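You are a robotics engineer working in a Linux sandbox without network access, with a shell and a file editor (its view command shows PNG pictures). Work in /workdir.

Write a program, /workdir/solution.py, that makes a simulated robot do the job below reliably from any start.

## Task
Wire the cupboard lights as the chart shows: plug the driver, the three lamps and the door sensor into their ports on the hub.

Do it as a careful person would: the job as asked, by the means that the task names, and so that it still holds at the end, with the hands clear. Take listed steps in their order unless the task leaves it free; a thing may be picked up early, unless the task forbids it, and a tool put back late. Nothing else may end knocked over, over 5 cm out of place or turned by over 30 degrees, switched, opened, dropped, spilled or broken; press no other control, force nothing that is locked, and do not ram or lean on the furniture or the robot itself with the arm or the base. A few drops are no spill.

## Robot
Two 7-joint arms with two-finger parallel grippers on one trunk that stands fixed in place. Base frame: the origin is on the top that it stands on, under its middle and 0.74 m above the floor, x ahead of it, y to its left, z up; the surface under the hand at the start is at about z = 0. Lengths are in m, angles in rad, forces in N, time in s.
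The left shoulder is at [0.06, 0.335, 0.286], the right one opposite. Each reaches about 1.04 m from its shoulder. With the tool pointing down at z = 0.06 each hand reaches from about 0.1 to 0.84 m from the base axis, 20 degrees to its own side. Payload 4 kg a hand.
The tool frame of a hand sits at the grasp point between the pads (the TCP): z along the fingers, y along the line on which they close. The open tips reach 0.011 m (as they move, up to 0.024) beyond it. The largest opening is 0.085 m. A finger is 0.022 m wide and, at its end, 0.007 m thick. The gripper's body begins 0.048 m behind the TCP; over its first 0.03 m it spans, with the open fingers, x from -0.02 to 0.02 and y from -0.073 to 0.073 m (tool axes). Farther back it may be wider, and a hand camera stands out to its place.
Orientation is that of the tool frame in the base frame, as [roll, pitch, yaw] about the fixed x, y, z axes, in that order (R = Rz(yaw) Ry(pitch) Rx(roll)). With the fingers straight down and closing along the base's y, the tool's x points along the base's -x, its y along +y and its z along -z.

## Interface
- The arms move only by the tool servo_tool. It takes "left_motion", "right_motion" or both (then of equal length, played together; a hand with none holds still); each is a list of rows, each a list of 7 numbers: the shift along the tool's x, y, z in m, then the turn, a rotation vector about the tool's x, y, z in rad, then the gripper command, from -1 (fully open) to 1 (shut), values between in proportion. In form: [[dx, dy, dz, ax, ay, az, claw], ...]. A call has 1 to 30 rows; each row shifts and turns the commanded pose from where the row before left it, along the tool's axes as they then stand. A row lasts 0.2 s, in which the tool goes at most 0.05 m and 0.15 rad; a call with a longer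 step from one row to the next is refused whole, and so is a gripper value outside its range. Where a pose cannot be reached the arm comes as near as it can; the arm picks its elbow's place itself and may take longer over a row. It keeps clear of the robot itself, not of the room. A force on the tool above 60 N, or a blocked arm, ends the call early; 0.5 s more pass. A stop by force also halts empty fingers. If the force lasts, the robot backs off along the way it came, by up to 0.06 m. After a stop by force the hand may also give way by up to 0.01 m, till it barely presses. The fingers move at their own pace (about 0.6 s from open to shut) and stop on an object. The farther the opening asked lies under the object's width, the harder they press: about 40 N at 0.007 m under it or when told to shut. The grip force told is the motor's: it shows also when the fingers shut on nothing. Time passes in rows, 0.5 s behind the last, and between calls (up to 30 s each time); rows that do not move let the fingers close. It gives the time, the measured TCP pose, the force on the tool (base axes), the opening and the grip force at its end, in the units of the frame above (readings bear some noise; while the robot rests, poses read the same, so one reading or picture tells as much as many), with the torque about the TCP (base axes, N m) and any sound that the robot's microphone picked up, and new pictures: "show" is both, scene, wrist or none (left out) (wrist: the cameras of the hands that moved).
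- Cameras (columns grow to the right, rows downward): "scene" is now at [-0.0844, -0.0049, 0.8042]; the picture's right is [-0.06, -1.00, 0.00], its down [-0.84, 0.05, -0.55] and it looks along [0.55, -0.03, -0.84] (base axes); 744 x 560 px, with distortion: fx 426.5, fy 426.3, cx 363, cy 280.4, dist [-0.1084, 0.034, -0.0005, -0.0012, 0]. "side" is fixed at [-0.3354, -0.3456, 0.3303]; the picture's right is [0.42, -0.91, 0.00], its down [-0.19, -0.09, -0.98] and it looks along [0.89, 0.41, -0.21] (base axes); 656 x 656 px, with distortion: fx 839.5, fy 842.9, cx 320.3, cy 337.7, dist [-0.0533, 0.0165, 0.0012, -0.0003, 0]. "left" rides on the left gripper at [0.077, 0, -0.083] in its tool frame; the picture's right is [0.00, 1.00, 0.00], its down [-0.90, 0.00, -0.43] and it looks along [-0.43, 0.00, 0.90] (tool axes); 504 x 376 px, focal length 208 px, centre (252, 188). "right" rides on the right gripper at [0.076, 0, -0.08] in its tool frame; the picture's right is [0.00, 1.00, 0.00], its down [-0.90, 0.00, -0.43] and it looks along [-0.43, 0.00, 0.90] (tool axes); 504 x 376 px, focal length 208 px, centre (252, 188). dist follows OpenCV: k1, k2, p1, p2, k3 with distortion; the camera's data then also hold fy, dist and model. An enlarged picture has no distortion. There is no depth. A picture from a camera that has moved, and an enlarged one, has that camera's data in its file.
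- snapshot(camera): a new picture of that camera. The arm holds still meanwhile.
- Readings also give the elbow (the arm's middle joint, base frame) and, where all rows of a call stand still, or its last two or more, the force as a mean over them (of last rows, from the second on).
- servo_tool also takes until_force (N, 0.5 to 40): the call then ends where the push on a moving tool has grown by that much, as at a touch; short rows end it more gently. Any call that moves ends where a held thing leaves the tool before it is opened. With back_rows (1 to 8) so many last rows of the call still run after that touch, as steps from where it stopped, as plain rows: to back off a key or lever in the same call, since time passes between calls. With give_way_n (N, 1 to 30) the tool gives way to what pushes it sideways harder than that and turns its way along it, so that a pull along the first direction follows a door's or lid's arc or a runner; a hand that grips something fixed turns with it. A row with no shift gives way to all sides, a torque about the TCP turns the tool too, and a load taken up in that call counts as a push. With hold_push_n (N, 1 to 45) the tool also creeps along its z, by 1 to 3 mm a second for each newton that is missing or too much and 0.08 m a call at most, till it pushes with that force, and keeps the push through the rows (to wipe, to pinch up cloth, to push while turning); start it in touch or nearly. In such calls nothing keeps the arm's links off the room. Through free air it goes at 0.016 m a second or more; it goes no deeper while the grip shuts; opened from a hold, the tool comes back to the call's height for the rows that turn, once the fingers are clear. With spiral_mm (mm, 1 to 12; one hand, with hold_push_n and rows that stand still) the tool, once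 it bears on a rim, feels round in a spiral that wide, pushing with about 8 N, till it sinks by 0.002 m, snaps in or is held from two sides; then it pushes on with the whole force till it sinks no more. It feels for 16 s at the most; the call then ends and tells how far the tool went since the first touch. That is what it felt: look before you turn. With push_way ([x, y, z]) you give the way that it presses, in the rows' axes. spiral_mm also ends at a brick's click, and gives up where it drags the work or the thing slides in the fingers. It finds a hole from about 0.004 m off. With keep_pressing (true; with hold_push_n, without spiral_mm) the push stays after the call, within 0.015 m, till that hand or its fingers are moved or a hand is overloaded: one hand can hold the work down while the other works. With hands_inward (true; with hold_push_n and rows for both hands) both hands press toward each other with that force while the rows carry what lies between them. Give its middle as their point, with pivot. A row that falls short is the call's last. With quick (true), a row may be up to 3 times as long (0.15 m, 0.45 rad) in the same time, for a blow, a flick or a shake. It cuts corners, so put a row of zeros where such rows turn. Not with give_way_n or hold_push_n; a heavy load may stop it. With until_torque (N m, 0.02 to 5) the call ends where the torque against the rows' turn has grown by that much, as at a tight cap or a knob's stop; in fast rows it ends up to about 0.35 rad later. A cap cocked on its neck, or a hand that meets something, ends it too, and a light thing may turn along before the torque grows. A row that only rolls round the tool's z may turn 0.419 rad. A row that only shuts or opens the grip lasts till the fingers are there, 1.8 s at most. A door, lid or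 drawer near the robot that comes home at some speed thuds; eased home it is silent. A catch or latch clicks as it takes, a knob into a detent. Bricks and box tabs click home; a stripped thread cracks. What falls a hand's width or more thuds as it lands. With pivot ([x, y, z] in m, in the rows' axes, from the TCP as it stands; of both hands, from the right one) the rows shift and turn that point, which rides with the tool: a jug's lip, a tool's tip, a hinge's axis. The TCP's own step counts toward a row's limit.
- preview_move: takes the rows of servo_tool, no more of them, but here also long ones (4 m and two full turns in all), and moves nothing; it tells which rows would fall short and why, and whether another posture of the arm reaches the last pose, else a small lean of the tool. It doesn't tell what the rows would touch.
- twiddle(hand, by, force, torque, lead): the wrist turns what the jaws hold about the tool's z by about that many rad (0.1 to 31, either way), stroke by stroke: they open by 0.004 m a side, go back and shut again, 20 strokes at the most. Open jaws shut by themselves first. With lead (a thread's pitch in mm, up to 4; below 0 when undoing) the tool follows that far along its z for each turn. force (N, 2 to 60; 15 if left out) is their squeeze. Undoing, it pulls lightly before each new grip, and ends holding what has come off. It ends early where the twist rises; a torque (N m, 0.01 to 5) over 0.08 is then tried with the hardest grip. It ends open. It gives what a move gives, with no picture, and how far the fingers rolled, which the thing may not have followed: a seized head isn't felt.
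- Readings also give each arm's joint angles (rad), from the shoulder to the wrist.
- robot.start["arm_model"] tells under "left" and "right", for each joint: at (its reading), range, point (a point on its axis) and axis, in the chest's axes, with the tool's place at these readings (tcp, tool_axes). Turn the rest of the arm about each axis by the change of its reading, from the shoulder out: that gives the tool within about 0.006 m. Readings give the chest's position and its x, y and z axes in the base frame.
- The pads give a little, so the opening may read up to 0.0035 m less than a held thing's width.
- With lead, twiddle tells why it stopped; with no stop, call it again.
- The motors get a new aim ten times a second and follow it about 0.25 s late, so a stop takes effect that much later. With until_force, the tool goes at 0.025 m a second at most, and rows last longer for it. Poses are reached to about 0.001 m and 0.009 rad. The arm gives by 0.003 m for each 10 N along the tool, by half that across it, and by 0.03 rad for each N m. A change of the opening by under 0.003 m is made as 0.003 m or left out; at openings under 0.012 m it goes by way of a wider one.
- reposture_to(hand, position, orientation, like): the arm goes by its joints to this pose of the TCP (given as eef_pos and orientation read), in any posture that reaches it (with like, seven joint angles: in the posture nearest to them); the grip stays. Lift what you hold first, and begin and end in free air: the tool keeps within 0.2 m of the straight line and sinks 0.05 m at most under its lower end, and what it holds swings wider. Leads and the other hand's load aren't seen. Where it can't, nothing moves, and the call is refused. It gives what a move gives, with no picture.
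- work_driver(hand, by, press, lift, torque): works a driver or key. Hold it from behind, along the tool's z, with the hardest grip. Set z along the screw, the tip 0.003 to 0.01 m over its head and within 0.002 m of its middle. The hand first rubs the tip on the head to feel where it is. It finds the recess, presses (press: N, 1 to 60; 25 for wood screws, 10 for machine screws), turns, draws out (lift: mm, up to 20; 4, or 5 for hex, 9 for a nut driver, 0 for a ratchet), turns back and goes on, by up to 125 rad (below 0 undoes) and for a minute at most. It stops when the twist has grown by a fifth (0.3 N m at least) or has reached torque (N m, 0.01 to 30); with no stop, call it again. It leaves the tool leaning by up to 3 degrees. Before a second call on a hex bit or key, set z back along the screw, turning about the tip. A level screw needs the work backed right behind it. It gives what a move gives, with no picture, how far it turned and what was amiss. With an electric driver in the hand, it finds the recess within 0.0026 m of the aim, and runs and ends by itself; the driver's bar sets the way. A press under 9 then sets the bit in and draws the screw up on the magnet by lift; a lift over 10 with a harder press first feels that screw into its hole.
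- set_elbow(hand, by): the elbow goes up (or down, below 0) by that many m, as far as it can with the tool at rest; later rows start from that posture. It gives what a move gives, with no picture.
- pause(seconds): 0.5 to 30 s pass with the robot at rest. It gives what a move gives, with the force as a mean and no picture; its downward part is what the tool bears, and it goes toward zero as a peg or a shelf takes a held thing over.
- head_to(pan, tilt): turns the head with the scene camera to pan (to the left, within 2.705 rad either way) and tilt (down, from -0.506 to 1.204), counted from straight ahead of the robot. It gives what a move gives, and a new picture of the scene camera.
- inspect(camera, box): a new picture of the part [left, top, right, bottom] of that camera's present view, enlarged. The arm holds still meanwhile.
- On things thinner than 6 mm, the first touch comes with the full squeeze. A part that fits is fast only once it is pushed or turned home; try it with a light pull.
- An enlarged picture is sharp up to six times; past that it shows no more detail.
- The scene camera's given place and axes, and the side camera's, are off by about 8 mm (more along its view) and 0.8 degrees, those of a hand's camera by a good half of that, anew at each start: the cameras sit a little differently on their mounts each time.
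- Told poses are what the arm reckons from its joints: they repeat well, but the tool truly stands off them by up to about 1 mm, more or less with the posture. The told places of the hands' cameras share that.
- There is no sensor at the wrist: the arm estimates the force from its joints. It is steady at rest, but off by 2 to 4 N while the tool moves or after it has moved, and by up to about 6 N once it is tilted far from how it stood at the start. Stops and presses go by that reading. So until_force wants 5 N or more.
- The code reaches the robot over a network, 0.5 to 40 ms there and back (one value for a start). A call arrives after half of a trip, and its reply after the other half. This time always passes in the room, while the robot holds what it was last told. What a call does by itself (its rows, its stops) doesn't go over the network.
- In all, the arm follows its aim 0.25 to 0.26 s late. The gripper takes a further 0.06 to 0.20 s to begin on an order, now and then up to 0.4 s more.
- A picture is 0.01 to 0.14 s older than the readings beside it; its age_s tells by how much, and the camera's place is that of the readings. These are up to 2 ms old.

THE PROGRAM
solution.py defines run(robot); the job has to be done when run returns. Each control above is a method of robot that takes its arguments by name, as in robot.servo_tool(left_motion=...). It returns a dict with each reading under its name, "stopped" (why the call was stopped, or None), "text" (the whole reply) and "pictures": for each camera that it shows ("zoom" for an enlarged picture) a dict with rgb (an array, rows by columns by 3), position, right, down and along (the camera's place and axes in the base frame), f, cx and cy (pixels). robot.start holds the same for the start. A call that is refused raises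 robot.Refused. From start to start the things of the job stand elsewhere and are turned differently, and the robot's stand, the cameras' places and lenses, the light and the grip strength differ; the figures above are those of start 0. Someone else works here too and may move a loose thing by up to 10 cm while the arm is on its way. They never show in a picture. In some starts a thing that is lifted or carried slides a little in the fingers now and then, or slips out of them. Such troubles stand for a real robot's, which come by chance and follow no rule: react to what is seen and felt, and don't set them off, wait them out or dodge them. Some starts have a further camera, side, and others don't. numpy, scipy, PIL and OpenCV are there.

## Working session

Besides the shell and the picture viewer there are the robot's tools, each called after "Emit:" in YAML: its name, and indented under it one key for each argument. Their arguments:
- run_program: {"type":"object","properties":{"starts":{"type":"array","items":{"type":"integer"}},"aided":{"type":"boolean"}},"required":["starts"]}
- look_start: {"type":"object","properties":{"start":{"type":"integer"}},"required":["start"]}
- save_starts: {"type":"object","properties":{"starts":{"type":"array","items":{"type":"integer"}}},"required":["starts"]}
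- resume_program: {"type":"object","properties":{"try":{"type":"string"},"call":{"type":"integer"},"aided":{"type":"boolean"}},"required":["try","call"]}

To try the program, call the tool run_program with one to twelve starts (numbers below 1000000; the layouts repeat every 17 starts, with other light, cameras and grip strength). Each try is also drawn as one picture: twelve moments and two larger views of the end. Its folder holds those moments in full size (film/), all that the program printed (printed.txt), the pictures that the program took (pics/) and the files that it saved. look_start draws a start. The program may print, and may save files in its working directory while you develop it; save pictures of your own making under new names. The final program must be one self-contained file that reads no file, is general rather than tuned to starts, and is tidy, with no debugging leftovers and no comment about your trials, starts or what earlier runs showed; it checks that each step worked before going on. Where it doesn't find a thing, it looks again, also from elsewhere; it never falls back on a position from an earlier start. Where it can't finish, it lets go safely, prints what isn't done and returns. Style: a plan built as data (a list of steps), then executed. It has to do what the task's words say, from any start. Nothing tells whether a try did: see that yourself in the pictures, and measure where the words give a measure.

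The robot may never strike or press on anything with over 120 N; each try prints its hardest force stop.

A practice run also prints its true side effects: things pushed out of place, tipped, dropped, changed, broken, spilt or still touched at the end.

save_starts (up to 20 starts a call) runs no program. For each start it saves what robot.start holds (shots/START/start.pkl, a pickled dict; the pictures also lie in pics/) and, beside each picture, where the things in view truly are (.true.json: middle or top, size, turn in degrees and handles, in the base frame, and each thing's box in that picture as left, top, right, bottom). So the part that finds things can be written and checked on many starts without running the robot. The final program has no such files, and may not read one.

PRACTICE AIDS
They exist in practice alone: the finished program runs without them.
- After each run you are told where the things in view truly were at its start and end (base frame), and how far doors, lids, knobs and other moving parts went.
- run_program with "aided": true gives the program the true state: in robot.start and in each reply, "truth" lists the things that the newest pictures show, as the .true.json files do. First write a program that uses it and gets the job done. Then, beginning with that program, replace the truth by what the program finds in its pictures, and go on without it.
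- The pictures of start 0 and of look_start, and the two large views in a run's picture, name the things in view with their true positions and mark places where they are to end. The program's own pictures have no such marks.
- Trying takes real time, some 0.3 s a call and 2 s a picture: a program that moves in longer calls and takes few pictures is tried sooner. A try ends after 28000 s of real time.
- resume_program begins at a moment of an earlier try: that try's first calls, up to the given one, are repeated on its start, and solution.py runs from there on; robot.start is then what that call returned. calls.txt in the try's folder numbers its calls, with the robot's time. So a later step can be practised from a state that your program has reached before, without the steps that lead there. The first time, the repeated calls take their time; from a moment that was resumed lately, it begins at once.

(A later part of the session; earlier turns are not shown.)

View /workdir/runs/019_start9/film.png

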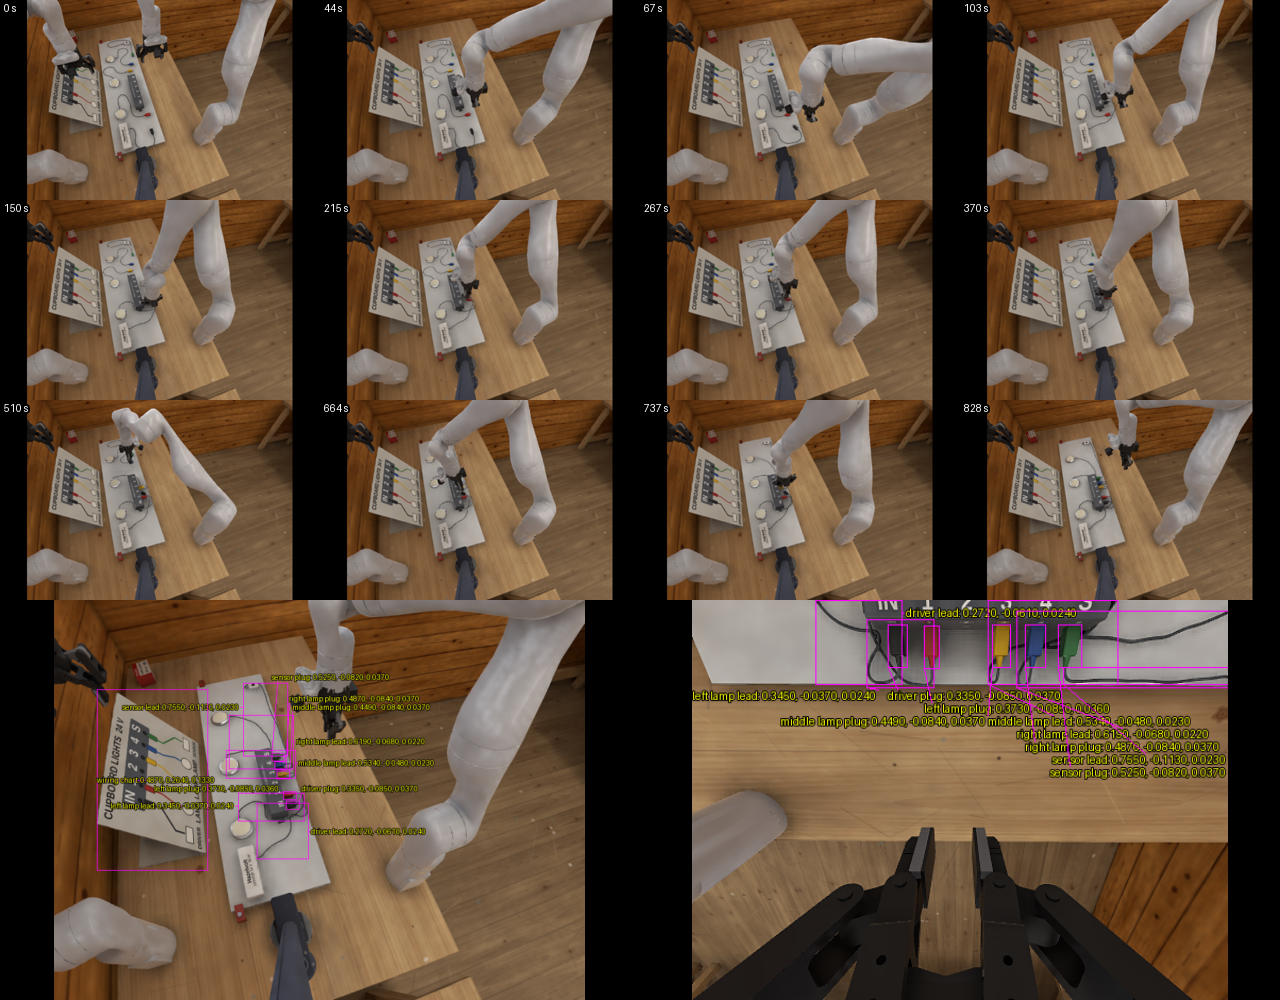

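```bash
cd /workdir && ls src && wc -l src/*.py && cat build.py && cat src/50_job.py
```

```text
00_head.py
10_hub.py
20_plug.py
30_search.py
40_hand.py
45_dbg.py
50_job.py
  112 src/00_head.py
  182 src/10_hub.py
  200 src/20_plug.py
   86 src/30_search.py
  138 src/40_hand.py
    6 src/45_dbg.py
  502 src/50_job.py
 1226 total
import sys,glob,re
final='final' in sys.argv
parts=[open(f).read().strip('\n') for f in sorted(glob.glob('/workdir/src/*.py'))+[a for a in sys.argv[1:] if a.endswith('.py')]]
if final: parts=['\n'.join(l for l in p.split('\n') if not l.endswith('#DBG')) for p in parts]
open('/workdir/solution.py','w').write('\n\n\n'.join(p for p in parts if p.strip())+'\n')
compile(open('/workdir/solution.py').read(),'s','exec')
# ---------------------------------------------------------------- the job

OPENING = 0.022             # round a plug; narrow enough to pass between its neighbours
GRIP_SETBACK = 0.018        # of the TCP behind the body's front
STANDOFF = 0.025            # of the body's front from the hub, while it is carried along
PAST_HUB = HUB_HIGH[0] + 0.04   # where there is room to turn a plug
DRAG_LENGTH = 0.016
DRAG_TILT = 0.2
HARDEST_PUSH = 24.0
ARM_GIVE = 0.00055          # m for each N of a level push
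# Views of the hub: the camera's heading and elevation (degrees), its distance, and how far along the hub it aims.
OVERVIEWS = [(90, 90, 0.2, 0), (-90, 70, 0.2, 0), (90, 75, 0.25, 0), (-90, 80, 0.25, 0), (0, 80, 0.25, 0)]
CLOSE_VIEWS = [(-120, 45, 0.19, 0), (-90, 35, 0.19, 0), (-60, 45, 0.19, 0), (0, 65, 0.19, 0),
               (90, 75, 0.15, 0.11), (90, 75, 0.15, 0), (90, 75, 0.15, -0.11)]
# Places in the hub's frame over which to look for the chart, and for plugs.
CHART_STATIONS = [(0.07, -0.02, 0.27), (0.0, -0.06, 0.23), (0.18, -0.04, 0.27), (-0.1, -0.04, 0.27), (0.07, -0.12, 0.3)]
PLUG_STATIONS = [(x, y) for y in (0.0, -0.12, 0.12) for x in (-0.19, 0.25, 0.03, 0.38)]
# Where to aim, across and up from a port's middle, one try after the other.
AIMS = [(0, 0), (0, 0), (0, 0.0015), (0, -0.0015), (0.0015, 0), (-0.0015, 0), (0, 0.003), (0, -0.003)]


def levelling_pitch(grip):
    """The pitch of the hand that levels the plug in it, as far as the fingertips allow."""
    return np.clip(-angles_of(grip.axes)[1], -0.35, 0.35)


def opening_for(lead, plug, axes):
    """The opening with which fingers that stand this way pass the plug."""
    needed = np.ptp(plug.place(lead.parts[0]) @ axes[:, 1]) + OPENING - BODY[1]
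    return needed if needed > OPENING + 0.002 else OPENING


class Job:
    """The steps of the work, and what has been found out so far."""

    def __init__(self, robot):
        self.robot = robot
        self.hand = Hand(robot)
        self.hub = None
        self.leads = {}
        self.grip = None    # the pose in the hand of the plug last taken

    # ------------------------------------------------------------ getting ready

    def make_room(self):
        """Raise the idle left hand and move it aside."""
        reading = self.robot.start
        at = vec(*reading["left_eef_pos"])
        axes = Rotation.from_euler("xyz", reading["left_orientation"]).as_matrix()
        raised = vec(*at[:2], max(at[2], 0.46))
        legs = (raised - at, vec(0.40, 0.26, raised[2]) - raised)
        self.robot.servo_tool(left_motion=[[*map(float, leg @ axes / 8), 0, 0, 0, -1] for leg in legs for _ in range(8)])
        self.hand.set_opening(OPENING)

    def rough_hub(self):
        hub = spot_hub(View(self.robot.start["pictures"]["scene"]))
        for x, pan, tilt in ((0.3, 0, 1.0), (0.45, -0.2, 0.85), (0.6, 0.2, 1.1)):
            if hub is None:
                self.hand.travel(vec(x, -0.3, 0.3), frame(np.pi / 2))
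                hub = spot_hub(View(self.robot.head_to(pan=pan, tilt=tilt)["pictures"]["scene"]))
            if hub is None:
                self.hand.travel(vec(x, -0.08, 0.28), frame(np.pi / 2))
                hub = spot_hub(self.hand.view())
        if hub is None:
            raise Trouble("the hub is not to be seen")
        return hub

    def survey_hub(self):
        """Find the hub exactly, and with it the hand camera's mounting error, from all round."""
        hand, hub, sightings = self.hand, self.rough_hub(), []

        def look(heading, elevation, distance, along):
            target = hub.place(LABEL_PLACES.mean(0) * (elevation > 50) + (along, 0, 0))
            hand.travel(*hand.looking_pose(target, hub.heading + np.radians(heading), np.radians(elevation), distance))
            return hand.picture(target, 1.45)

        for station in OVERVIEWS:
            if len(sightings) < 2:
                picture = look(*station)
                row = find_label_row(picture.corrected(hand.mount), hub)
                if row is not None:
                    sightings.append((picture, list(zip(LABEL_PLACES, row))))
                    hub, hand.mount, _ = fit_hub(sightings, hub, hand.mount)
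        if len(sightings) < 2:
            raise Trouble("the hub's labels cannot be read")
        for station in CLOSE_VIEWS:
            picture = look(*station)
            marks = hub_marks(picture.corrected(hand.mount), hub)
            if marks:
                sightings.append((picture, marks))
                hub, hand.mount, _ = fit_hub(sightings, hub, hand.mount)
        sightings = [(picture, hub_marks(picture.corrected(hand.mount), hub) or marks) for picture, marks in sightings]
        hub, hand.mount, miss = fit_hub(sightings, hub, hand.mount)
        log("hub", [len(m) for _, m in sightings], hub.origin * 1e3, round(np.degrees(hub.heading), 2), hand.mount * 1e3, round(miss, 2))  #DBG
        if miss > 0.6 or sum(len(marks) for _, marks in sightings) < 22:
            raise Trouble("the views of the hub do not agree")
        self.hub = hub
        hand.white = board_colour(sightings[0][0].corrected(hand.mount), hub)
        log("white", hand.white)  #DBG

    def read_chart(self):
        hand, hub = self.hand, self.hub
        for station in CHART_STATIONS:
            target = hub.place(station) + 0.4 * hub.axes[:, 1] - 0.08 * UP
            hand.travel(*hand.looking_pose(target, hub.heading - np.pi / 2, np.arctan(0.2), 0.41))
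            for zoom in (1.6, 1.0):
                view = hand.view(target - 0.12 * UP, zoom)
                keep("chart", view)  #DBG
                leads = chart_leads(view)
                if leads:
                    self.leads = {lead.port: lead for lead in leads}
                    print("The chart shows:", ", ".join(map(str, leads)))
                    return
        raise Trouble("the chart cannot be read")

    # ------------------------------------------------------------ finding a plug

    def look_down_on(self, point, height):
        """Bring the camera over a point, with the picture's long side along the hub."""
        axes = frame(self.hub.heading + np.pi / 2)
        self.hand.travel(point + height * UP - axes @ self.hand.camera_at, axes)

    def find(self, lead):
        """The plug's pose and its picture from above: look where it last was, then all over the board."""
        hand, hub = self.hand, self.hub
        side = np.sign(PORT_PLACES[lead.index, 0])
        stations = sorted(PLUG_STATIONS, key=lambda xy: (abs(xy[1]), abs(xy[0] - 0.2 * side)))
        places = [hub.place((x, y, HUB_LOW[2])) for x, y in stations]
        for place in places if lead.last_seen is None else [lead.last_seen, *places]:
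            self.look_down_on(place + 0.03 * hub.axes[:, 1], 0.24)
            wide = hand.view()
            keep("wide", wide, hub.origin, hub.heading, lead.colour, lead.port)  #DBG
            for middle, heading in spot_plugs(wide, hub, lead.colour)[:3]:
                log("candidate", middle * 1e3)  #DBG
                if np.linalg.norm(middle - hand.shoulder) > 0.97:
                    continue
                self.look_down_on(middle, 0.18)
                close = hand.view(middle, 4)
                keep("close", close, hub.origin, hub.heading, lead.colour, lead.port)  #DBG
                for patch in [*spot_plugs(close, hub, lead.colour)[:2], (middle, heading)]:
                    plug = identify_plug(close, hub, lead, *patch)
                    log("identified", pose(plug))  #DBG
                    if plug.match > 0.7:
                        lead.first_seen, lead.last_seen = lead.first_seen or plug, plug.middle
                        return plug, close
        raise Trouble("it is not to be found")

    def hover_over(self, lead):
        """Bring the fingers over the plug. Returns its pose as seen from there, or None if it is there no longer."""
        hand = self.hand
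        seen, above = self.find(lead)
        guess = Plug(vec(*seen.at[:2], self.hub.board_z + REST_HEIGHT), frame(seen.heading))
        at, axes = self.grasp_pose(guess, 0.003)
        hand.travel(vec(*at[:2], SAFE_HEIGHT), axes)
        hand.go(at + 0.05 * UP, axes, step=0.01)
        slant = hand.view(guess.middle, 4)
        keep("hover", slant, guess.at, guess.axes, lead.colour, lead.port)  #DBG
        plug = locate_plug(above, slant, self.hub, lead, guess)
        log("hover", pose(plug))  #DBG
        return plug if plug.match > 0.6 else None

    # ------------------------------------------------------------ taking it

    def grasp_pose(self, plug, clearance):
        """Fingers down round the body, the camera on the nose's side, the tips this far over the plug's underside."""
        hand = self.hand
        point = plug.place(vec(-GRIP_SETBACK, 0, 0))
        bearing = hand.bearing(point)
        heading = bearing + np.clip(wrap(plug.heading - bearing), -WRIST_RANGE, WRIST_RANGE)
        axes = hand.within_reach(point + 0.075 * UP, frame(heading))
        corner = abs(axes[2, :2]) @ (0.7 * PAD_HALF_WIDTH, OPENING / 2 + PAD_THICKNESS)
        tips = clearance + max(0, corner - 0.0015) - REST_HEIGHT
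        return point + axes[:, 2] * (FINGERTIP + tips / axes[2, 2]), axes

    def obstacles_met(self, at, axes, opening):
        """The boxes round the board, the hub and its plugs that the fingers would come down on at this pose."""
        boxes = [(vec(-1, BOARD_FRONT - 0.002), vec(1, 0.2, HUB_LOW[2] - 0.003)), (HUB_LOW[:2] - 0.001, HUB_HIGH + 0.001)]
        boxes += [(PORT_PLACES[lead.index, :2] - (0.009, 0.05), PORT_PLACES[lead.index] + (0.009, 0, 0.007))
                  for lead in self.leads.values() if lead.is_in]
        points = self.hub.local(finger_points(at, axes, opening))
        return [(low, high[:2]) for low, high in boxes if ((points[:, :2] > low).all(1) & (points < high).all(1)).any()]

    def way_out(self, plug, box):
        """The heading that leads the plug away from the box's long side."""
        low, high = box
        k = np.argmin(high - low)
        return heading_of(self.hub.axes[:, k] * (self.hub.local(plug.middle)[k] - (low[k] + high[k]) / 2))

    def drag_stroke(self, plug, heading, inset):
        """The start, the end and the axes of a stroke with the shut fingertips, tilted, on the plug's trailing edge."""
        way = level(heading)
        facing = 1 if abs(wrap(heading - self.hand.bearing(plug.middle))) < np.pi / 2 else -1
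        axes = self.hand.within_reach(plug.middle + 0.075 * UP, frame(heading_of(facing * way), -facing * DRAG_TILT))
        to_edge = 1 / np.max(abs(way @ plug.axes[:, :2]) / (BODY[:2] / 2))
        to_top = abs(plug.axes[2]) @ BODY / 2
        start = plug.middle + way * (inset - to_edge) + to_top * UP + FINGERTIP * axes[:, 2]
        return start, start + way * DRAG_LENGTH, axes

    def drag(self, plug, headings):
        """Draw a lying plug along, in the first of these ways that leaves the fingertips room."""
        def crowding(stroke):
            start, end, axes = stroke
            return len(self.obstacles_met(start, axes, 0)) + 2 * len(self.obstacles_met(end, axes, 0))

        hand = self.hand
        strokes = [self.drag_stroke(plug, heading, inset) for heading in headings for inset in (0.008, 0.011, 0.014)]
        at, end, axes = min(strokes, key=crowding)
        log("DRAG", round(np.degrees(heading_of(end - at))), [crowding(s) for s in strokes])  #DBG
        hand.travel(vec(*at[:2], SAFE_HEIGHT), axes)
        hand.set_opening(0)
        hand.go(at + 0.015 * UP, step=0.01, until_force=5)
        hand.go(at - 0.01 * UP, step=0.003, until_force=5)
        brief(hand, "touch"); log("  wanted", at * 1e3)  #DBG
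        if hand.at[2] < at[2] + 0.008:
            hand.play([np.zeros(6)] * 4, hold_push_n=6)
            hand.go(hand.at + end - at, step=0.003, hold_push_n=6)
            brief(hand, "dragged")  #DBG
        hand.go(vec(*hand.at[:2], SAFE_HEIGHT), step=0.01)
        hand.set_opening(OPENING)

    def approach(self, lead, clearance):
        """Hover over the plug, having drawn it clear of whatever leaves the fingers no room. Returns its pose."""
        for _ in range(5):
            plug = self.hover_over(lead)
            if plug:
                for other in self.leads.values():
                    other.in_doubt |= other.is_in and np.linalg.norm(self.seat(other).middle - plug.middle) < 0.05
                at, axes = self.grasp_pose(plug, clearance)
                boxes = self.obstacles_met(at, axes, opening_for(lead, plug, axes))
                if not boxes:
                    return plug
                self.drag(plug, self.way_out(plug, boxes[0]) + vec(0, 0.8, -0.8, 1.5, -1.5))
        raise Trouble("the fingers cannot get at it")

    def close_on(self, lead, plug, clearance):
        """Lower the fingers round the plug and shut them. Returns whether they hold it, and nothing with it."""
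        hand = self.hand
        at, axes = self.grasp_pose(plug, clearance)
        if opening_for(lead, plug, axes) > OPENING:
            hand.set_opening(opening_for(lead, plug, axes))
        hand.go(at + 0.035 * UP, axes, step=0.01)
        hand.go(at, axes, step=0.005, until_force=7)
        brief(hand, "down"); log("  wanted", at * 1e3)  #DBG
        if hand.at[2] > at[2] + 0.004:
            return False
        hand.set_opening(0)
        brief(hand, "shut")  #DBG
        x, _, z = (plug.place(vec(-GRIP_SETBACK, 0, 0)) - hand.at) @ hand.axes
        on_its_side = hand.width < (BODY[1] + BODY[2]) / 2
        axes = frame(0, angles_of(hand.axes.T @ plug.axes)[1], np.pi / 2 * on_its_side)
        self.grip = Plug(vec(x, 0, z) + GRIP_SETBACK * axes[:, 0], axes)
        return self.holding

    def take(self, lead):
        """Grip the plug where it lies; if that fails, shift it for the next try."""
        clearance = 0.003 if lead.tries % 2 else 0.0045
        plug = self.approach(lead, clearance)
        if not self.close_on(lead, plug, clearance):
            self.hand.set_opening(OPENING)
            self.drag(plug, plug.heading + vec(np.pi, 0))
            raise Trouble("the fingers did not get it")

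    @property
    def holding(self):
        return 0.0115 < self.hand.width < 0.0178

    def check_grip(self, lead, grip):
        """The plug's pose in the hand as the camera now has it, since it may have slid."""
        hand = self.hand

        def by_the_pads(_, points):
            local = (points - hand.at) @ hand.axes
            return (abs(local[:, 1]) > hand.width / 2 - 0.0012) & (local[:, 0] < PAD_HALF_WIDTH + 0.001)

        if not self.holding:
            raise Trouble("it slipped out of the fingers")
        expected = grip.carried_by(hand)
        view = hand.view(expected.place(vec(-0.01, 0, 0)), 4)
        keep("held", view, hand.at, hand.axes, hand.width, grip.at, grip.axes, lead.colour, lead.port)  #DBG
        best = fit_plug([view], lead, expected, HELD_PLAY, by_the_pads)
        for x, z, pitch in SLIDES:
            if best.match < 0.85:
                other = fit_plug([view], lead, expected.moved(vec(x, 0, z, 0, pitch, 0)), 2 * HELD_PLAY, by_the_pads)
                best = other if other.match > best.match + 0.08 else best
        seen = best.seen_from(hand)
        log("grip", pose(grip), "seen", pose(seen))  #DBG
        if best.match < 0.5:
            raise Trouble("it cannot be made out in the fingers")
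        slid = np.linalg.norm(seen.place(lead.tip) - grip.place(lead.tip)) > 0.0018
        return seen if slid else grip.toward(seen, 0.4)

    # ------------------------------------------------------------ plugging it in

    def seat(self, lead, depth=0.0):
        """The plug's pose when it is home, or short of it at a depth below 0."""
        return Plug(self.hub.place(PORT_PLACES[lead.index] + (0, depth, 0)), frame(self.hub.heading + np.pi / 2))

    def hand_pose(self, lead, grip, offset):
        """The hand's pose that holds the plug square to its port, this far from home in the hub's axes."""
        axes = frame(self.hub.heading + np.pi / 2, levelling_pitch(grip))
        tip = self.hub.place(PORT_PLACES[lead.index] + offset + (0, lead.nose_length, 0))
        return tip - axes @ grip.place(lead.tip), axes

    def offset(self, lead, plug):
        """How far the plug is from home, in the hub's axes, going by its tip."""
        return self.hub.local(plug.place(lead.tip)) - PORT_PLACES[lead.index] - (0, lead.nose_length, 0)

    def bring(self, at, axes):
        stopped = self.hand.go(at, self.hand.within_reach(at, axes), step=0.01, until_force=12)
        brief(self.hand, "carry")  #DBG
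        if not self.holding:
            raise Trouble("it slipped out of the fingers")
        if stopped:
            raise Trouble(f"it caught on something ({stopped})")

    def carry(self, lead, grip, goal, goal_axes):
        """Carry the plug low, round the hub's end and along its front, so that the cord stays on the board."""
        hand, hub = self.hand, self.hub
        before_port, square = self.hand_pose(lead, grip, vec(0, -STANDOFF, 0))
        (x, y, z), (_, lane, height), (goal_x, goal_y, _) = hub.local([hand.at, before_port, goal])
        others = [PORT_PLACES[other.index, 0] for other in self.leads.values() if other.is_in]
        passes_others = any(min(x, goal_x) < other < max(x, goal_x) or abs(other - x) < 0.045 for other in others)
        height += 0.024 if passes_others else 0.008
        legs = [(x, y, hand.axes)]
        if abs(x) < PAST_HUB:
            x, y = (x, lane) if y < 0 else (np.sign(x) * PAST_HUB, y)
            legs.append((x, y, hand.axes))
        legs += [(x, lane, square), (goal_x, lane, square)]
        if abs(goal_x) > HUB_HIGH[0]:
            legs.append((goal_x, goal_y, goal_axes))
        for x, y, axes in legs:
            self.bring(hub.place((x, y, height)), axes)
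        self.bring(goal, goal_axes)

    def put_back(self, lead, grip):
        """Lay the plug down about where it first lay, but in easy reach and away from the board's edge."""
        hub = self.hub
        x, y, _ = hub.local(lead.first_seen.middle)
        x = min(x, -PAST_HUB) if x < 0 else np.clip(x, PAST_HUB, 0.22)
        axes = frame(lead.first_seen.heading, levelling_pitch(grip))
        middle = hub.place((x, max(y, -0.02), HUB_LOW[2] + REST_HEIGHT + 0.015))
        self.carry(lead, grip, middle - axes @ grip.middle, axes)
        self.set_down()

    def set_down(self):
        """Lower the hand till what it holds touches, and let go."""
        self.hand.go(vec(*self.hand.at[:2], self.hub.board_z + FINGERTIP + 0.002), step=0.004, until_force=6)
        self.hand.set_opening(OPENING)

    def fits_port(self, lead, grip):
        """Whether the plug can go home as it is held: firmly, about level, and with the pads clear of the hub."""
        _, pitch, roll = angles_of(grip.axes)
        pad_edge = (vec(PAD_HALF_WIDTH, 0, 0) + np.outer((-FINGERTIP, 0.005), UP) - grip.at) @ grip.axes[:, 0]
        return (abs(pitch) < 0.3 and pad_edge.max() < -0.001 and grip.middle[2] > -FINGERTIP - 0.001
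                and grip.middle[0] < PAD_HALF_WIDTH and (lead.is_round or abs(roll) < 0.3))

    def push(self, lead, grip):
        """Push straight on till the plug snaps home or will go no farther, then ease off. Returns whether it went in."""
        hand, inward = self.hand, self.hub.axes[:, 1]
        idle = hand.force
        for _ in range(25):
            load = (idle - hand.force) @ inward
            depth = self.offset(lead, grip.carried_by(hand))[1]
            log("   push", self.offset(lead, grip.carried_by(hand)) * 1e3, hand.force - idle, "snap" if "snap" in hand.reading["text"] else "")  #DBG
            snapped = "snap" in hand.reading["text"] and depth > -0.004
            on_rim = depth < 0.003 - lead.nose_length and load > 16
            if snapped or on_rim or load > HARDEST_PUSH or depth > 0.004 or not self.holding:
                break
            hand.shift(inward * (0.0025 if load < 5 else 0.0015))
        for _ in range(4):
            load = (idle - hand.force) @ inward
            if load > 6:
                hand.shift(-inward * ARM_GIVE * (load - 1))
        brief(hand, "eased")  #DBG
        return snapped or depth > -0.0015

    def insert(self, lead):
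        """Line the plug up and push it home; where it jams, draw back, look at the grip again and aim anew."""
        hand = self.hand
        for across, up in AIMS:
            self.grip = grip = self.check_grip(lead, self.grip)
            if not self.fits_port(lead, grip):
                raise Trouble("it has to be gripped anew")
            for gap in (0.007, 0.0035):
                hand.go(*self.hand_pose(lead, grip, vec(across, -lead.nose_length - gap, up)), step=0.005)
            if self.push(lead, grip):
                return
            depth = self.offset(lead, grip.carried_by(hand))[1]
            hand.go(hand.at - self.hub.axes[:, 1] * (STANDOFF + depth), step=0.004)
        raise Trouble("it does not go in")

    def look_at_port(self, lead):
        """Note whether the plug is home, as seen from straight above. Returns its depth if it is in the port at all."""
        guesses = [self.seat(lead, depth) for depth in (0, -0.005, -0.01)]
        self.look_down_on(guesses[0].middle, 0.165)
        view = self.hand.view(guesses[0].middle, 3.5)
        keep("home", view, self.hub.origin, self.hub.heading, lead.colour, lead.port)  #DBG
        plug = best_fit([view], lead, guesses, SEATED_PLAY, self.hub.in_line)
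        across, depth, _ = self.offset(lead, plug)
        log("home", lead.colour, self.offset(lead, plug) * 1e3, pose(plug))  #DBG
        in_port = plug.match > 0.5 and abs(across) < 0.003 and depth > 0.001 - lead.nose_length
        lead.is_in = in_port and depth > -0.0016
        return depth if in_port else None

    def fetch(self, lead):
        """Take the plug from where it lies and plug it in."""
        self.take(lead)
        try:
            self.carry(lead, self.grip, *self.hand_pose(lead, self.grip, vec(0, -STANDOFF, 0)))
            self.insert(lead)
        except Trouble:
            if self.holding:
                self.put_back(lead, self.grip)
            raise
        finally:
            lead.last_seen = self.grip.carried_by(self.hand).middle

    def press_home(self, lead, depth):
        """Grip a plug that is in its port already, and push it."""
        plug = self.seat(lead, min(depth, 0))
        at, axes = self.grasp_pose(plug, 0.003)
        self.hand.travel(vec(*at[:2], SAFE_HEIGHT), axes)
        if not self.close_on(lead, plug, 0.003):
            raise Trouble("the fingers did not get it")
        if not self.push(lead, self.grip):
            self.insert(lead)

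    def connect(self, port):
        """Plug in the lead that the chart gives for this port, if it gives one and it is not surely home."""
        lead = self.leads.get(port)
        if lead is None:
            return
        depth = self.look_at_port(lead) if lead.tries else None
        if lead.is_in and not lead.in_doubt:
            return
        lead.is_in = lead.in_doubt = False
        lead.tries += 1
        log("=====", lead, lead.tries)  #DBG
        if depth is None:
            self.fetch(lead)
        else:
            log("PRESS")  #DBG
            self.press_home(lead, depth)
        self.hand.set_opening(OPENING)
        self.look_at_port(lead)
        if not lead.is_in:
            raise Trouble("it is not home")

    # ------------------------------------------------------------ finishing

    def let_go(self):
        """Put down whatever the hand holds, and raise the hand."""
        hand = self.hand
        if self.hub and hand.claw > 0.9 and hand.width > 0.002:
            self.set_down()
        hand.set_opening(OPENING)
        if hand.at[2] < SAFE_HEIGHT:
            hand.go(vec(*hand.at[:2], SAFE_HEIGHT), step=0.01)

    def withdraw(self):
        self.hand.travel(vec(0.4, -0.22, 0.25), frame(np.pi / 2))


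@dataclass
class Step:
    name: str
    action: str
    arguments: tuple = ()
    tries: int = 2
    vital: bool = False     # whether the rest depends on it


PLAN = [
    Step("make room", "make_room"),
    Step("find the hub", "survey_hub", vital=True),
    Step("read the chart", "read_chart", vital=True),
    *(Step(f"wire port {port}", "connect", (port,), tries=7) for port in PORTS),
    *(Step(f"check port {port}", "connect", (port,), tries=4) for port in reversed(PORTS)),
    Step("withdraw", "withdraw"),
]


def carry_out(job, step):
    for _ in range(step.tries):
        try:
            getattr(job, step.action)(*step.arguments)
            return True
        except (Trouble, job.robot.Refused) as trouble:
            print(f"{step.name}: {trouble}")
            log("TROUBLE", step.name, trouble)  #DBG
            job.let_go()
    return False


def run(robot):
    job = Job(robot)
    for step in PLAN:
        if not carry_out(job, step) and step.vital:
            print(f"Not done: could not {step.name}, so nothing is plugged in.")
            return
    left = [str(lead) for lead in job.leads.values() if not lead.is_in]
    print("Not done: " + ", ".join(left) if left else "All five plugs are in their ports.")
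```

```bash
cd /workdir && cat src/00_head.py src/10_hub.py
```

```text
"""Wire the cupboard lights: read the chart, then plug each lead into its port on the hub."""
import copy
from dataclasses import dataclass

import cv2
import numpy as np
from scipy.optimize import least_squares
from scipy.spatial.transform import Rotation


class Trouble(Exception):
    """A step did not work out."""


# ---------------------------------------------------------------- geometry

UP = np.array([0.0, 0.0, 1.0])


def vec(*values):
    return np.array(values, float)


def turn(rotvec):
    return Rotation.from_rotvec(rotvec).as_matrix()


def level(heading):
    """The level unit vector with this heading."""
    return vec(np.cos(heading), np.sin(heading), 0)


def heading_of(v):
    return float(np.arctan2(v[1], v[0]))


def wrap(angle):
    return (angle + np.pi) % (2 * np.pi) - np.pi


def nearest_to(other, angle):
    """The angle, give or take full turns, that is nearest to the other."""
    return other + wrap(angle - other)


def frame(heading, pitch=0.0, roll=0.0):
    """Axes with x along the heading and z up; a pitch lowers x."""
    return Rotation.from_euler("ZYX", [heading, pitch, roll]).as_matrix()


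def angles_of(axes):
    """Heading, pitch and roll."""
    return Rotation.from_matrix(axes).as_euler("ZYX")


def lean_and_heading(axes):
    """The level rotation vector that tips the axes' z from upright, and their heading without it."""
    hinge = np.cross(UP, axes[:, 2])
    lean = hinge * np.arctan2(np.linalg.norm(hinge), axes[2, 2]) / (np.linalg.norm(hinge) + 1e-12)
    return lean, heading_of(turn(-lean) @ axes[:, 0])


def grid(origin, across, down, half_across, half_down, cell):
    """Points of a flat patch round the origin, as rows by columns by 3."""
    u, v = (np.arange(-round(h / cell), round(h / cell) + 1) * cell for h in (half_across, half_down))
    return origin + u[None, :, None] * across + v[:, None, None] * down


def disc(size):
    size = int(round(size)) | 1
    return cv2.getStructuringElement(cv2.MORPH_ELLIPSE, (size, size))


class View:
    """A picture with its camera."""

    def __init__(self, picture):
        self.rgb = np.asarray(picture["rgb"], np.float32) / 255
        self.at = np.array(picture["position"], float)
        self.axes = Rotation.from_matrix(np.c_[picture["right"], picture["down"], picture["along"]]).as_matrix()
        self.f = vec(picture["f"], picture.get("fy", picture["f"]))
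        self.centre = vec(picture["cx"], picture["cy"]) - 0.5
        self.dist = np.array(picture.get("dist", np.zeros(5)), float)

    def corrected(self, mount):
        """The same view with the camera shifted and turned on its mount."""
        view = copy.copy(self)
        view.at = self.at + self.axes @ mount[:3]
        view.axes = self.axes @ turn(mount[3:])
        return view

    def project(self, points):
        local = (np.asarray(points) - self.at) @ self.axes
        depth = np.maximum(local[..., 2], 1e-3)
        x, y = local[..., 0] / depth, local[..., 1] / depth
        if self.dist.any():
            k1, k2, p1, p2, k3 = self.dist
            r = np.minimum(x * x + y * y, 2.5)
            x, y = x * k + 2 * p1 * x * y + p2 * (r + 2 * x * x), y * k + p1 * (r + 2 * y * y) + 2 * p2 * x * y
        return np.stack([x, y], -1) * self.f + self.centre

    def holds(self, pixels):
        rows, columns = self.rgb.shape[:2]
        return ((pixels >= 0) & (pixels <= (columns - 1, rows - 1))).all(-1)

    def sample(self, points):
        """The colours at a patch of points, and which of them lie in the picture."""
        pixels = self.project(points).astype(np.float32)
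        return cv2.remap(self.rgb, pixels, None, cv2.INTER_LINEAR, borderMode=cv2.BORDER_REPLICATE), self.holds(pixels)


# ---------------------------------------------------------------- the hub

PORTS = ("IN", "1", "2", "3", "4", "S")
# Hub frame: origin amid the row of ports, x from IN to S, y into the hub, z up.
PORT_PLACES = np.array([[0.038 * (k - 2.5), 0, 0] for k in range(6)])
LABEL_PLACES = np.c_[[-0.0957, -0.0573, -0.0191, 0.0194, 0.0575, 0.0951],
                     [0.0147, 0.0139, 0.0145, 0.0147, 0.0144, 0.0147], [0.0229] * 6]
HUB_LOW, HUB_HIGH = vec(-0.119, 0, -0.019), vec(0.119, 0.048, 0.023)
BOARD_THICKNESS = 0.018
BOARD_FRONT = -0.055        # its edge, in the hub's frame


@dataclass
class Hub:
    origin: np.ndarray
    heading: float

    @property
    def axes(self):
        return frame(self.heading)

    @property
    def board_z(self):
        return self.origin[2] + HUB_LOW[2]

    def place(self, local):
        return self.origin + np.asarray(local) @ self.axes.T

    def local(self, points):
        return (np.asarray(points) - self.origin) @ self.axes

    def in_line(self, eye, points):
        """Whether the hub is in front of or behind each point, as seen from the eye."""
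        start = self.local(eye)
        ways = self.local(points) - start + 1e-9
        low, high = (HUB_LOW - 0.002 - start) / ways, (HUB_HIGH + 0.002 - start) / ways
        return np.minimum(low, high).max(-1) < np.maximum(low, high).min(-1)


def paleness(image):
    """Brightness and saturation of each pixel."""
    return image.mean(-1), np.ptp(image, axis=-1) / (image.max(-1) + 0.03)


def spot_hub(view):
    """The rough hub, as a long dark box on the pale board, or None."""
    cell = 0.002
    top = BOARD_THICKNESS + HUB_HIGH[2] - HUB_LOW[2]
    points = grid(vec(0.55, 0, top - 0.008), vec(1, 0, 0), vec(0, -1, 0), 0.5, 0.45, cell)
    image, seen = view.sample(points)
    grey, saturation = paleness(image)
    pale = seen & (saturation < 0.2)
    if pale.sum() < 1000:
        return None
    white = np.percentile(grey[pale], 80)
    board = pale & (grey > 0.66 * white)
    dark = (seen & (grey < 0.66 * white) & (saturation < 0.3)).astype(np.uint8)
    dark = cv2.morphologyEx(cv2.morphologyEx(dark, cv2.MORPH_OPEN, disc(3)), cv2.MORPH_CLOSE, disc(5))
    cv2.drawContours(dark, cv2.findContours(dark, cv2.RETR_EXTERNAL, cv2.CHAIN_APPROX_SIMPLE)[0], -1, 1, -1)
    dark = cv2.morphologyEx(dark, cv2.MORPH_OPEN, disc(0.03 / cell))
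    best, most = None, 0.5
    for outline in cv2.findContours(dark, cv2.RETR_EXTERNAL, cv2.CHAIN_APPROX_NONE)[0]:
        (u, v), (length, width), angle = cv2.minAreaRect(outline)
        if length < width:
            length, width, angle = width, length, angle - 90
        if not (0.2 < length * cell < 0.32 and 0.035 < width * cell < 0.085):
            continue
        blob = cv2.drawContours(np.zeros_like(dark), [outline], 0, 1, -1)
        on_board = board[cv2.dilate(blob, disc(21)) > cv2.dilate(blob, disc(9))].mean()
        if on_board > most:
            hub = Hub(points[int(v), int(u)] * (1, 1, 0), wrap(-2 * np.radians(angle)) / 2)
            hub.origin = hub.place(vec(0, -HUB_HIGH[1] / 2, top - HUB_HIGH[2]))
            best, most = hub, on_board
    return best


def strokes(image, cell):
    """How much each pixel stands out as a thin bright stroke."""
    return cv2.morphologyEx(cv2.GaussianBlur(image.mean(2), (0, 0), 1), cv2.MORPH_TOPHAT, disc(0.005 / cell))


def find_label_row(view, hub):
    """The pixels of the six big labels on the hub's top, IN first, or None."""
    cell = 0.0005
    x, y = hub.axes[:, 0], hub.axes[:, 1]
    points = grid(hub.place(LABEL_PLACES.mean(0)), x, -y, 0.17, 0.06, cell)
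    image, seen = view.sample(points)
    ink = strokes(image, cell) * seen
    mask = cv2.morphologyEx((ink > 0.5 * np.percentile(ink, 99.3)).astype(np.uint8), cv2.MORPH_CLOSE, np.ones((1, 9)))
    _, _, stats, centres = cv2.connectedComponentsWithStats(mask)
    width, height, area = stats[:, 2], stats[:, 3], stats[:, 4]
    glyphs = (abs(height * cell - 0.016) < 0.005) & (abs(width * cell - 0.016) < 0.01) & (area > 0.25 * width * height)
    centres, width = centres[glyphs], width[glyphs]
    for first in centres:
        for last in centres:
            if last[0] > first[0] and abs(np.linalg.norm(last - first) * cell - 0.19) < 0.035:
                gaps = np.linalg.norm(np.linspace(first, last, 6)[:, None] - centres, axis=2)
                if gaps.min(1).max() * cell < 0.003:
                    row = gaps.argmin(1)
                    if width[row[-1]] > width[row[0]]:
                        row = row[::-1]
                    u, v = np.round(centres[row]).astype(int).T
                    return view.project(points[v, u])
    return None


def find_label(view, hub, k):
    """The pixel of the middle of a label that lies about where the hub's pose puts it, or None."""
    cell = 0.0002
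    points = grid(hub.place(LABEL_PLACES[k]), hub.axes[:, 0], -hub.axes[:, 1], 0.017, 0.0125, cell)
    image, seen = view.sample(points)
    ink = strokes(image, cell)
    if not seen.all():
        return None
    count, names, stats, _ = cv2.connectedComponentsWithStats((ink > 0.5 * np.percentile(ink, 98)).astype(np.uint8))
    glyphs = [i for i, (left, top, width, height, _) in enumerate(stats)
              if i and abs(height * cell - 0.015) < 0.003 and left > 0 and top > 0
              and left + width < names.shape[1] and top + height < names.shape[0]]
    if len(glyphs) != len(PORTS[k]):
        return None
    return view.project(points[np.isin(names, glyphs)].mean(0))


def find_port(view, hub, k, reach=0.005):
    """The pixel of the middle of a port's bright rim, or None."""
    cell = 0.0001
    points = grid(hub.place(PORT_PLACES[k]), hub.axes[:, 0], -UP, 0.0085 + reach, 0.005 + reach, cell)
    image, seen = view.sample(points)
    if not seen.all():
        return None
    x, y = np.meshgrid(np.arange(-85, 86) * cell, np.arange(-50, 51) * cell)
    if PORTS[k] == "IN":
        outside = np.maximum(abs(x) - 0.0069, abs(y) - 0.0031)
    else:
        outside = np.hypot(x, y) - (0.0025 if PORTS[k] == "S" else 0.0035)
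    rim = np.exp(-(outside / 0.0004) ** 2) - 0.5 * (outside < -0.0005)
    match = cv2.matchTemplate(image.mean(2), rim.astype(np.float32), cv2.TM_CCOEFF_NORMED,
                              mask=(outside < 0.0014).astype(np.float32))
    _, score, _, (u, v) = cv2.minMaxLoc(np.nan_to_num(match, posinf=0, neginf=0))
    return view.project(points[v + 50, u + 85]) if score > 0.7 else None


def hub_marks(view, hub):
    """The labels and ports that the view shows well, as (place on the hub, pixel)."""
    sight = hub.local(view.at)
    sight /= np.linalg.norm(sight)
    marks = []
    for k in range(len(PORTS)):
        if sight[2] > 0.75:
            marks.append((LABEL_PLACES[k], find_label(view, hub, k)))
        if sight[1] < -0.55:
            marks.append((PORT_PLACES[k], find_port(view, hub, k)))
    return [mark for mark in marks if mark[1] is not None]


def misses(view, hub, marks):
    """How far each mark is seen from where it should be, in mm across the line of sight."""
    places = hub.place([place for place, _ in marks])
    pixels = np.array([pixel for _, pixel in marks])
    return 1000 * (view.project(places) - pixels) / view.f * np.linalg.norm(places - view.at, axis=1)[:, None]


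def fit_hub(sightings, hub, mount):
    """The hub's pose and the hand camera's mounting error that explain (view, marks) pairs, and the mean miss."""
    def errors(x):
        guess = Hub(x[:3], x[3])
        seen = [misses(view.corrected(x[4:]), guess, marks).ravel() for view, marks in sightings]
        return np.r_[np.concatenate(seen), x[4:] * 50, (guess.board_z - BOARD_THICKNESS) * 100]

    fit = least_squares(errors, np.r_[hub.origin, hub.heading, mount], loss="soft_l1", f_scale=0.5, x_scale=0.001)
    return Hub(fit.x[:3], fit.x[3]), fit.x[4:], np.abs(fit.fun[:-7]).mean()


def board_colour(view, hub):
    """The colour of the white board round the hub."""
    points = grid(hub.place((0, HUB_HIGH[1] / 2, HUB_LOW[2])), hub.axes[:, 0], hub.axes[:, 1], 0.2, 0.065, 0.002)
    image, seen = view.sample(points)
    grey, saturation = paleness(image)
    pale = seen & (saturation < 0.25)
    return np.median(image[pale & (grey >= np.percentile(grey[pale], 65))], axis=0)
```

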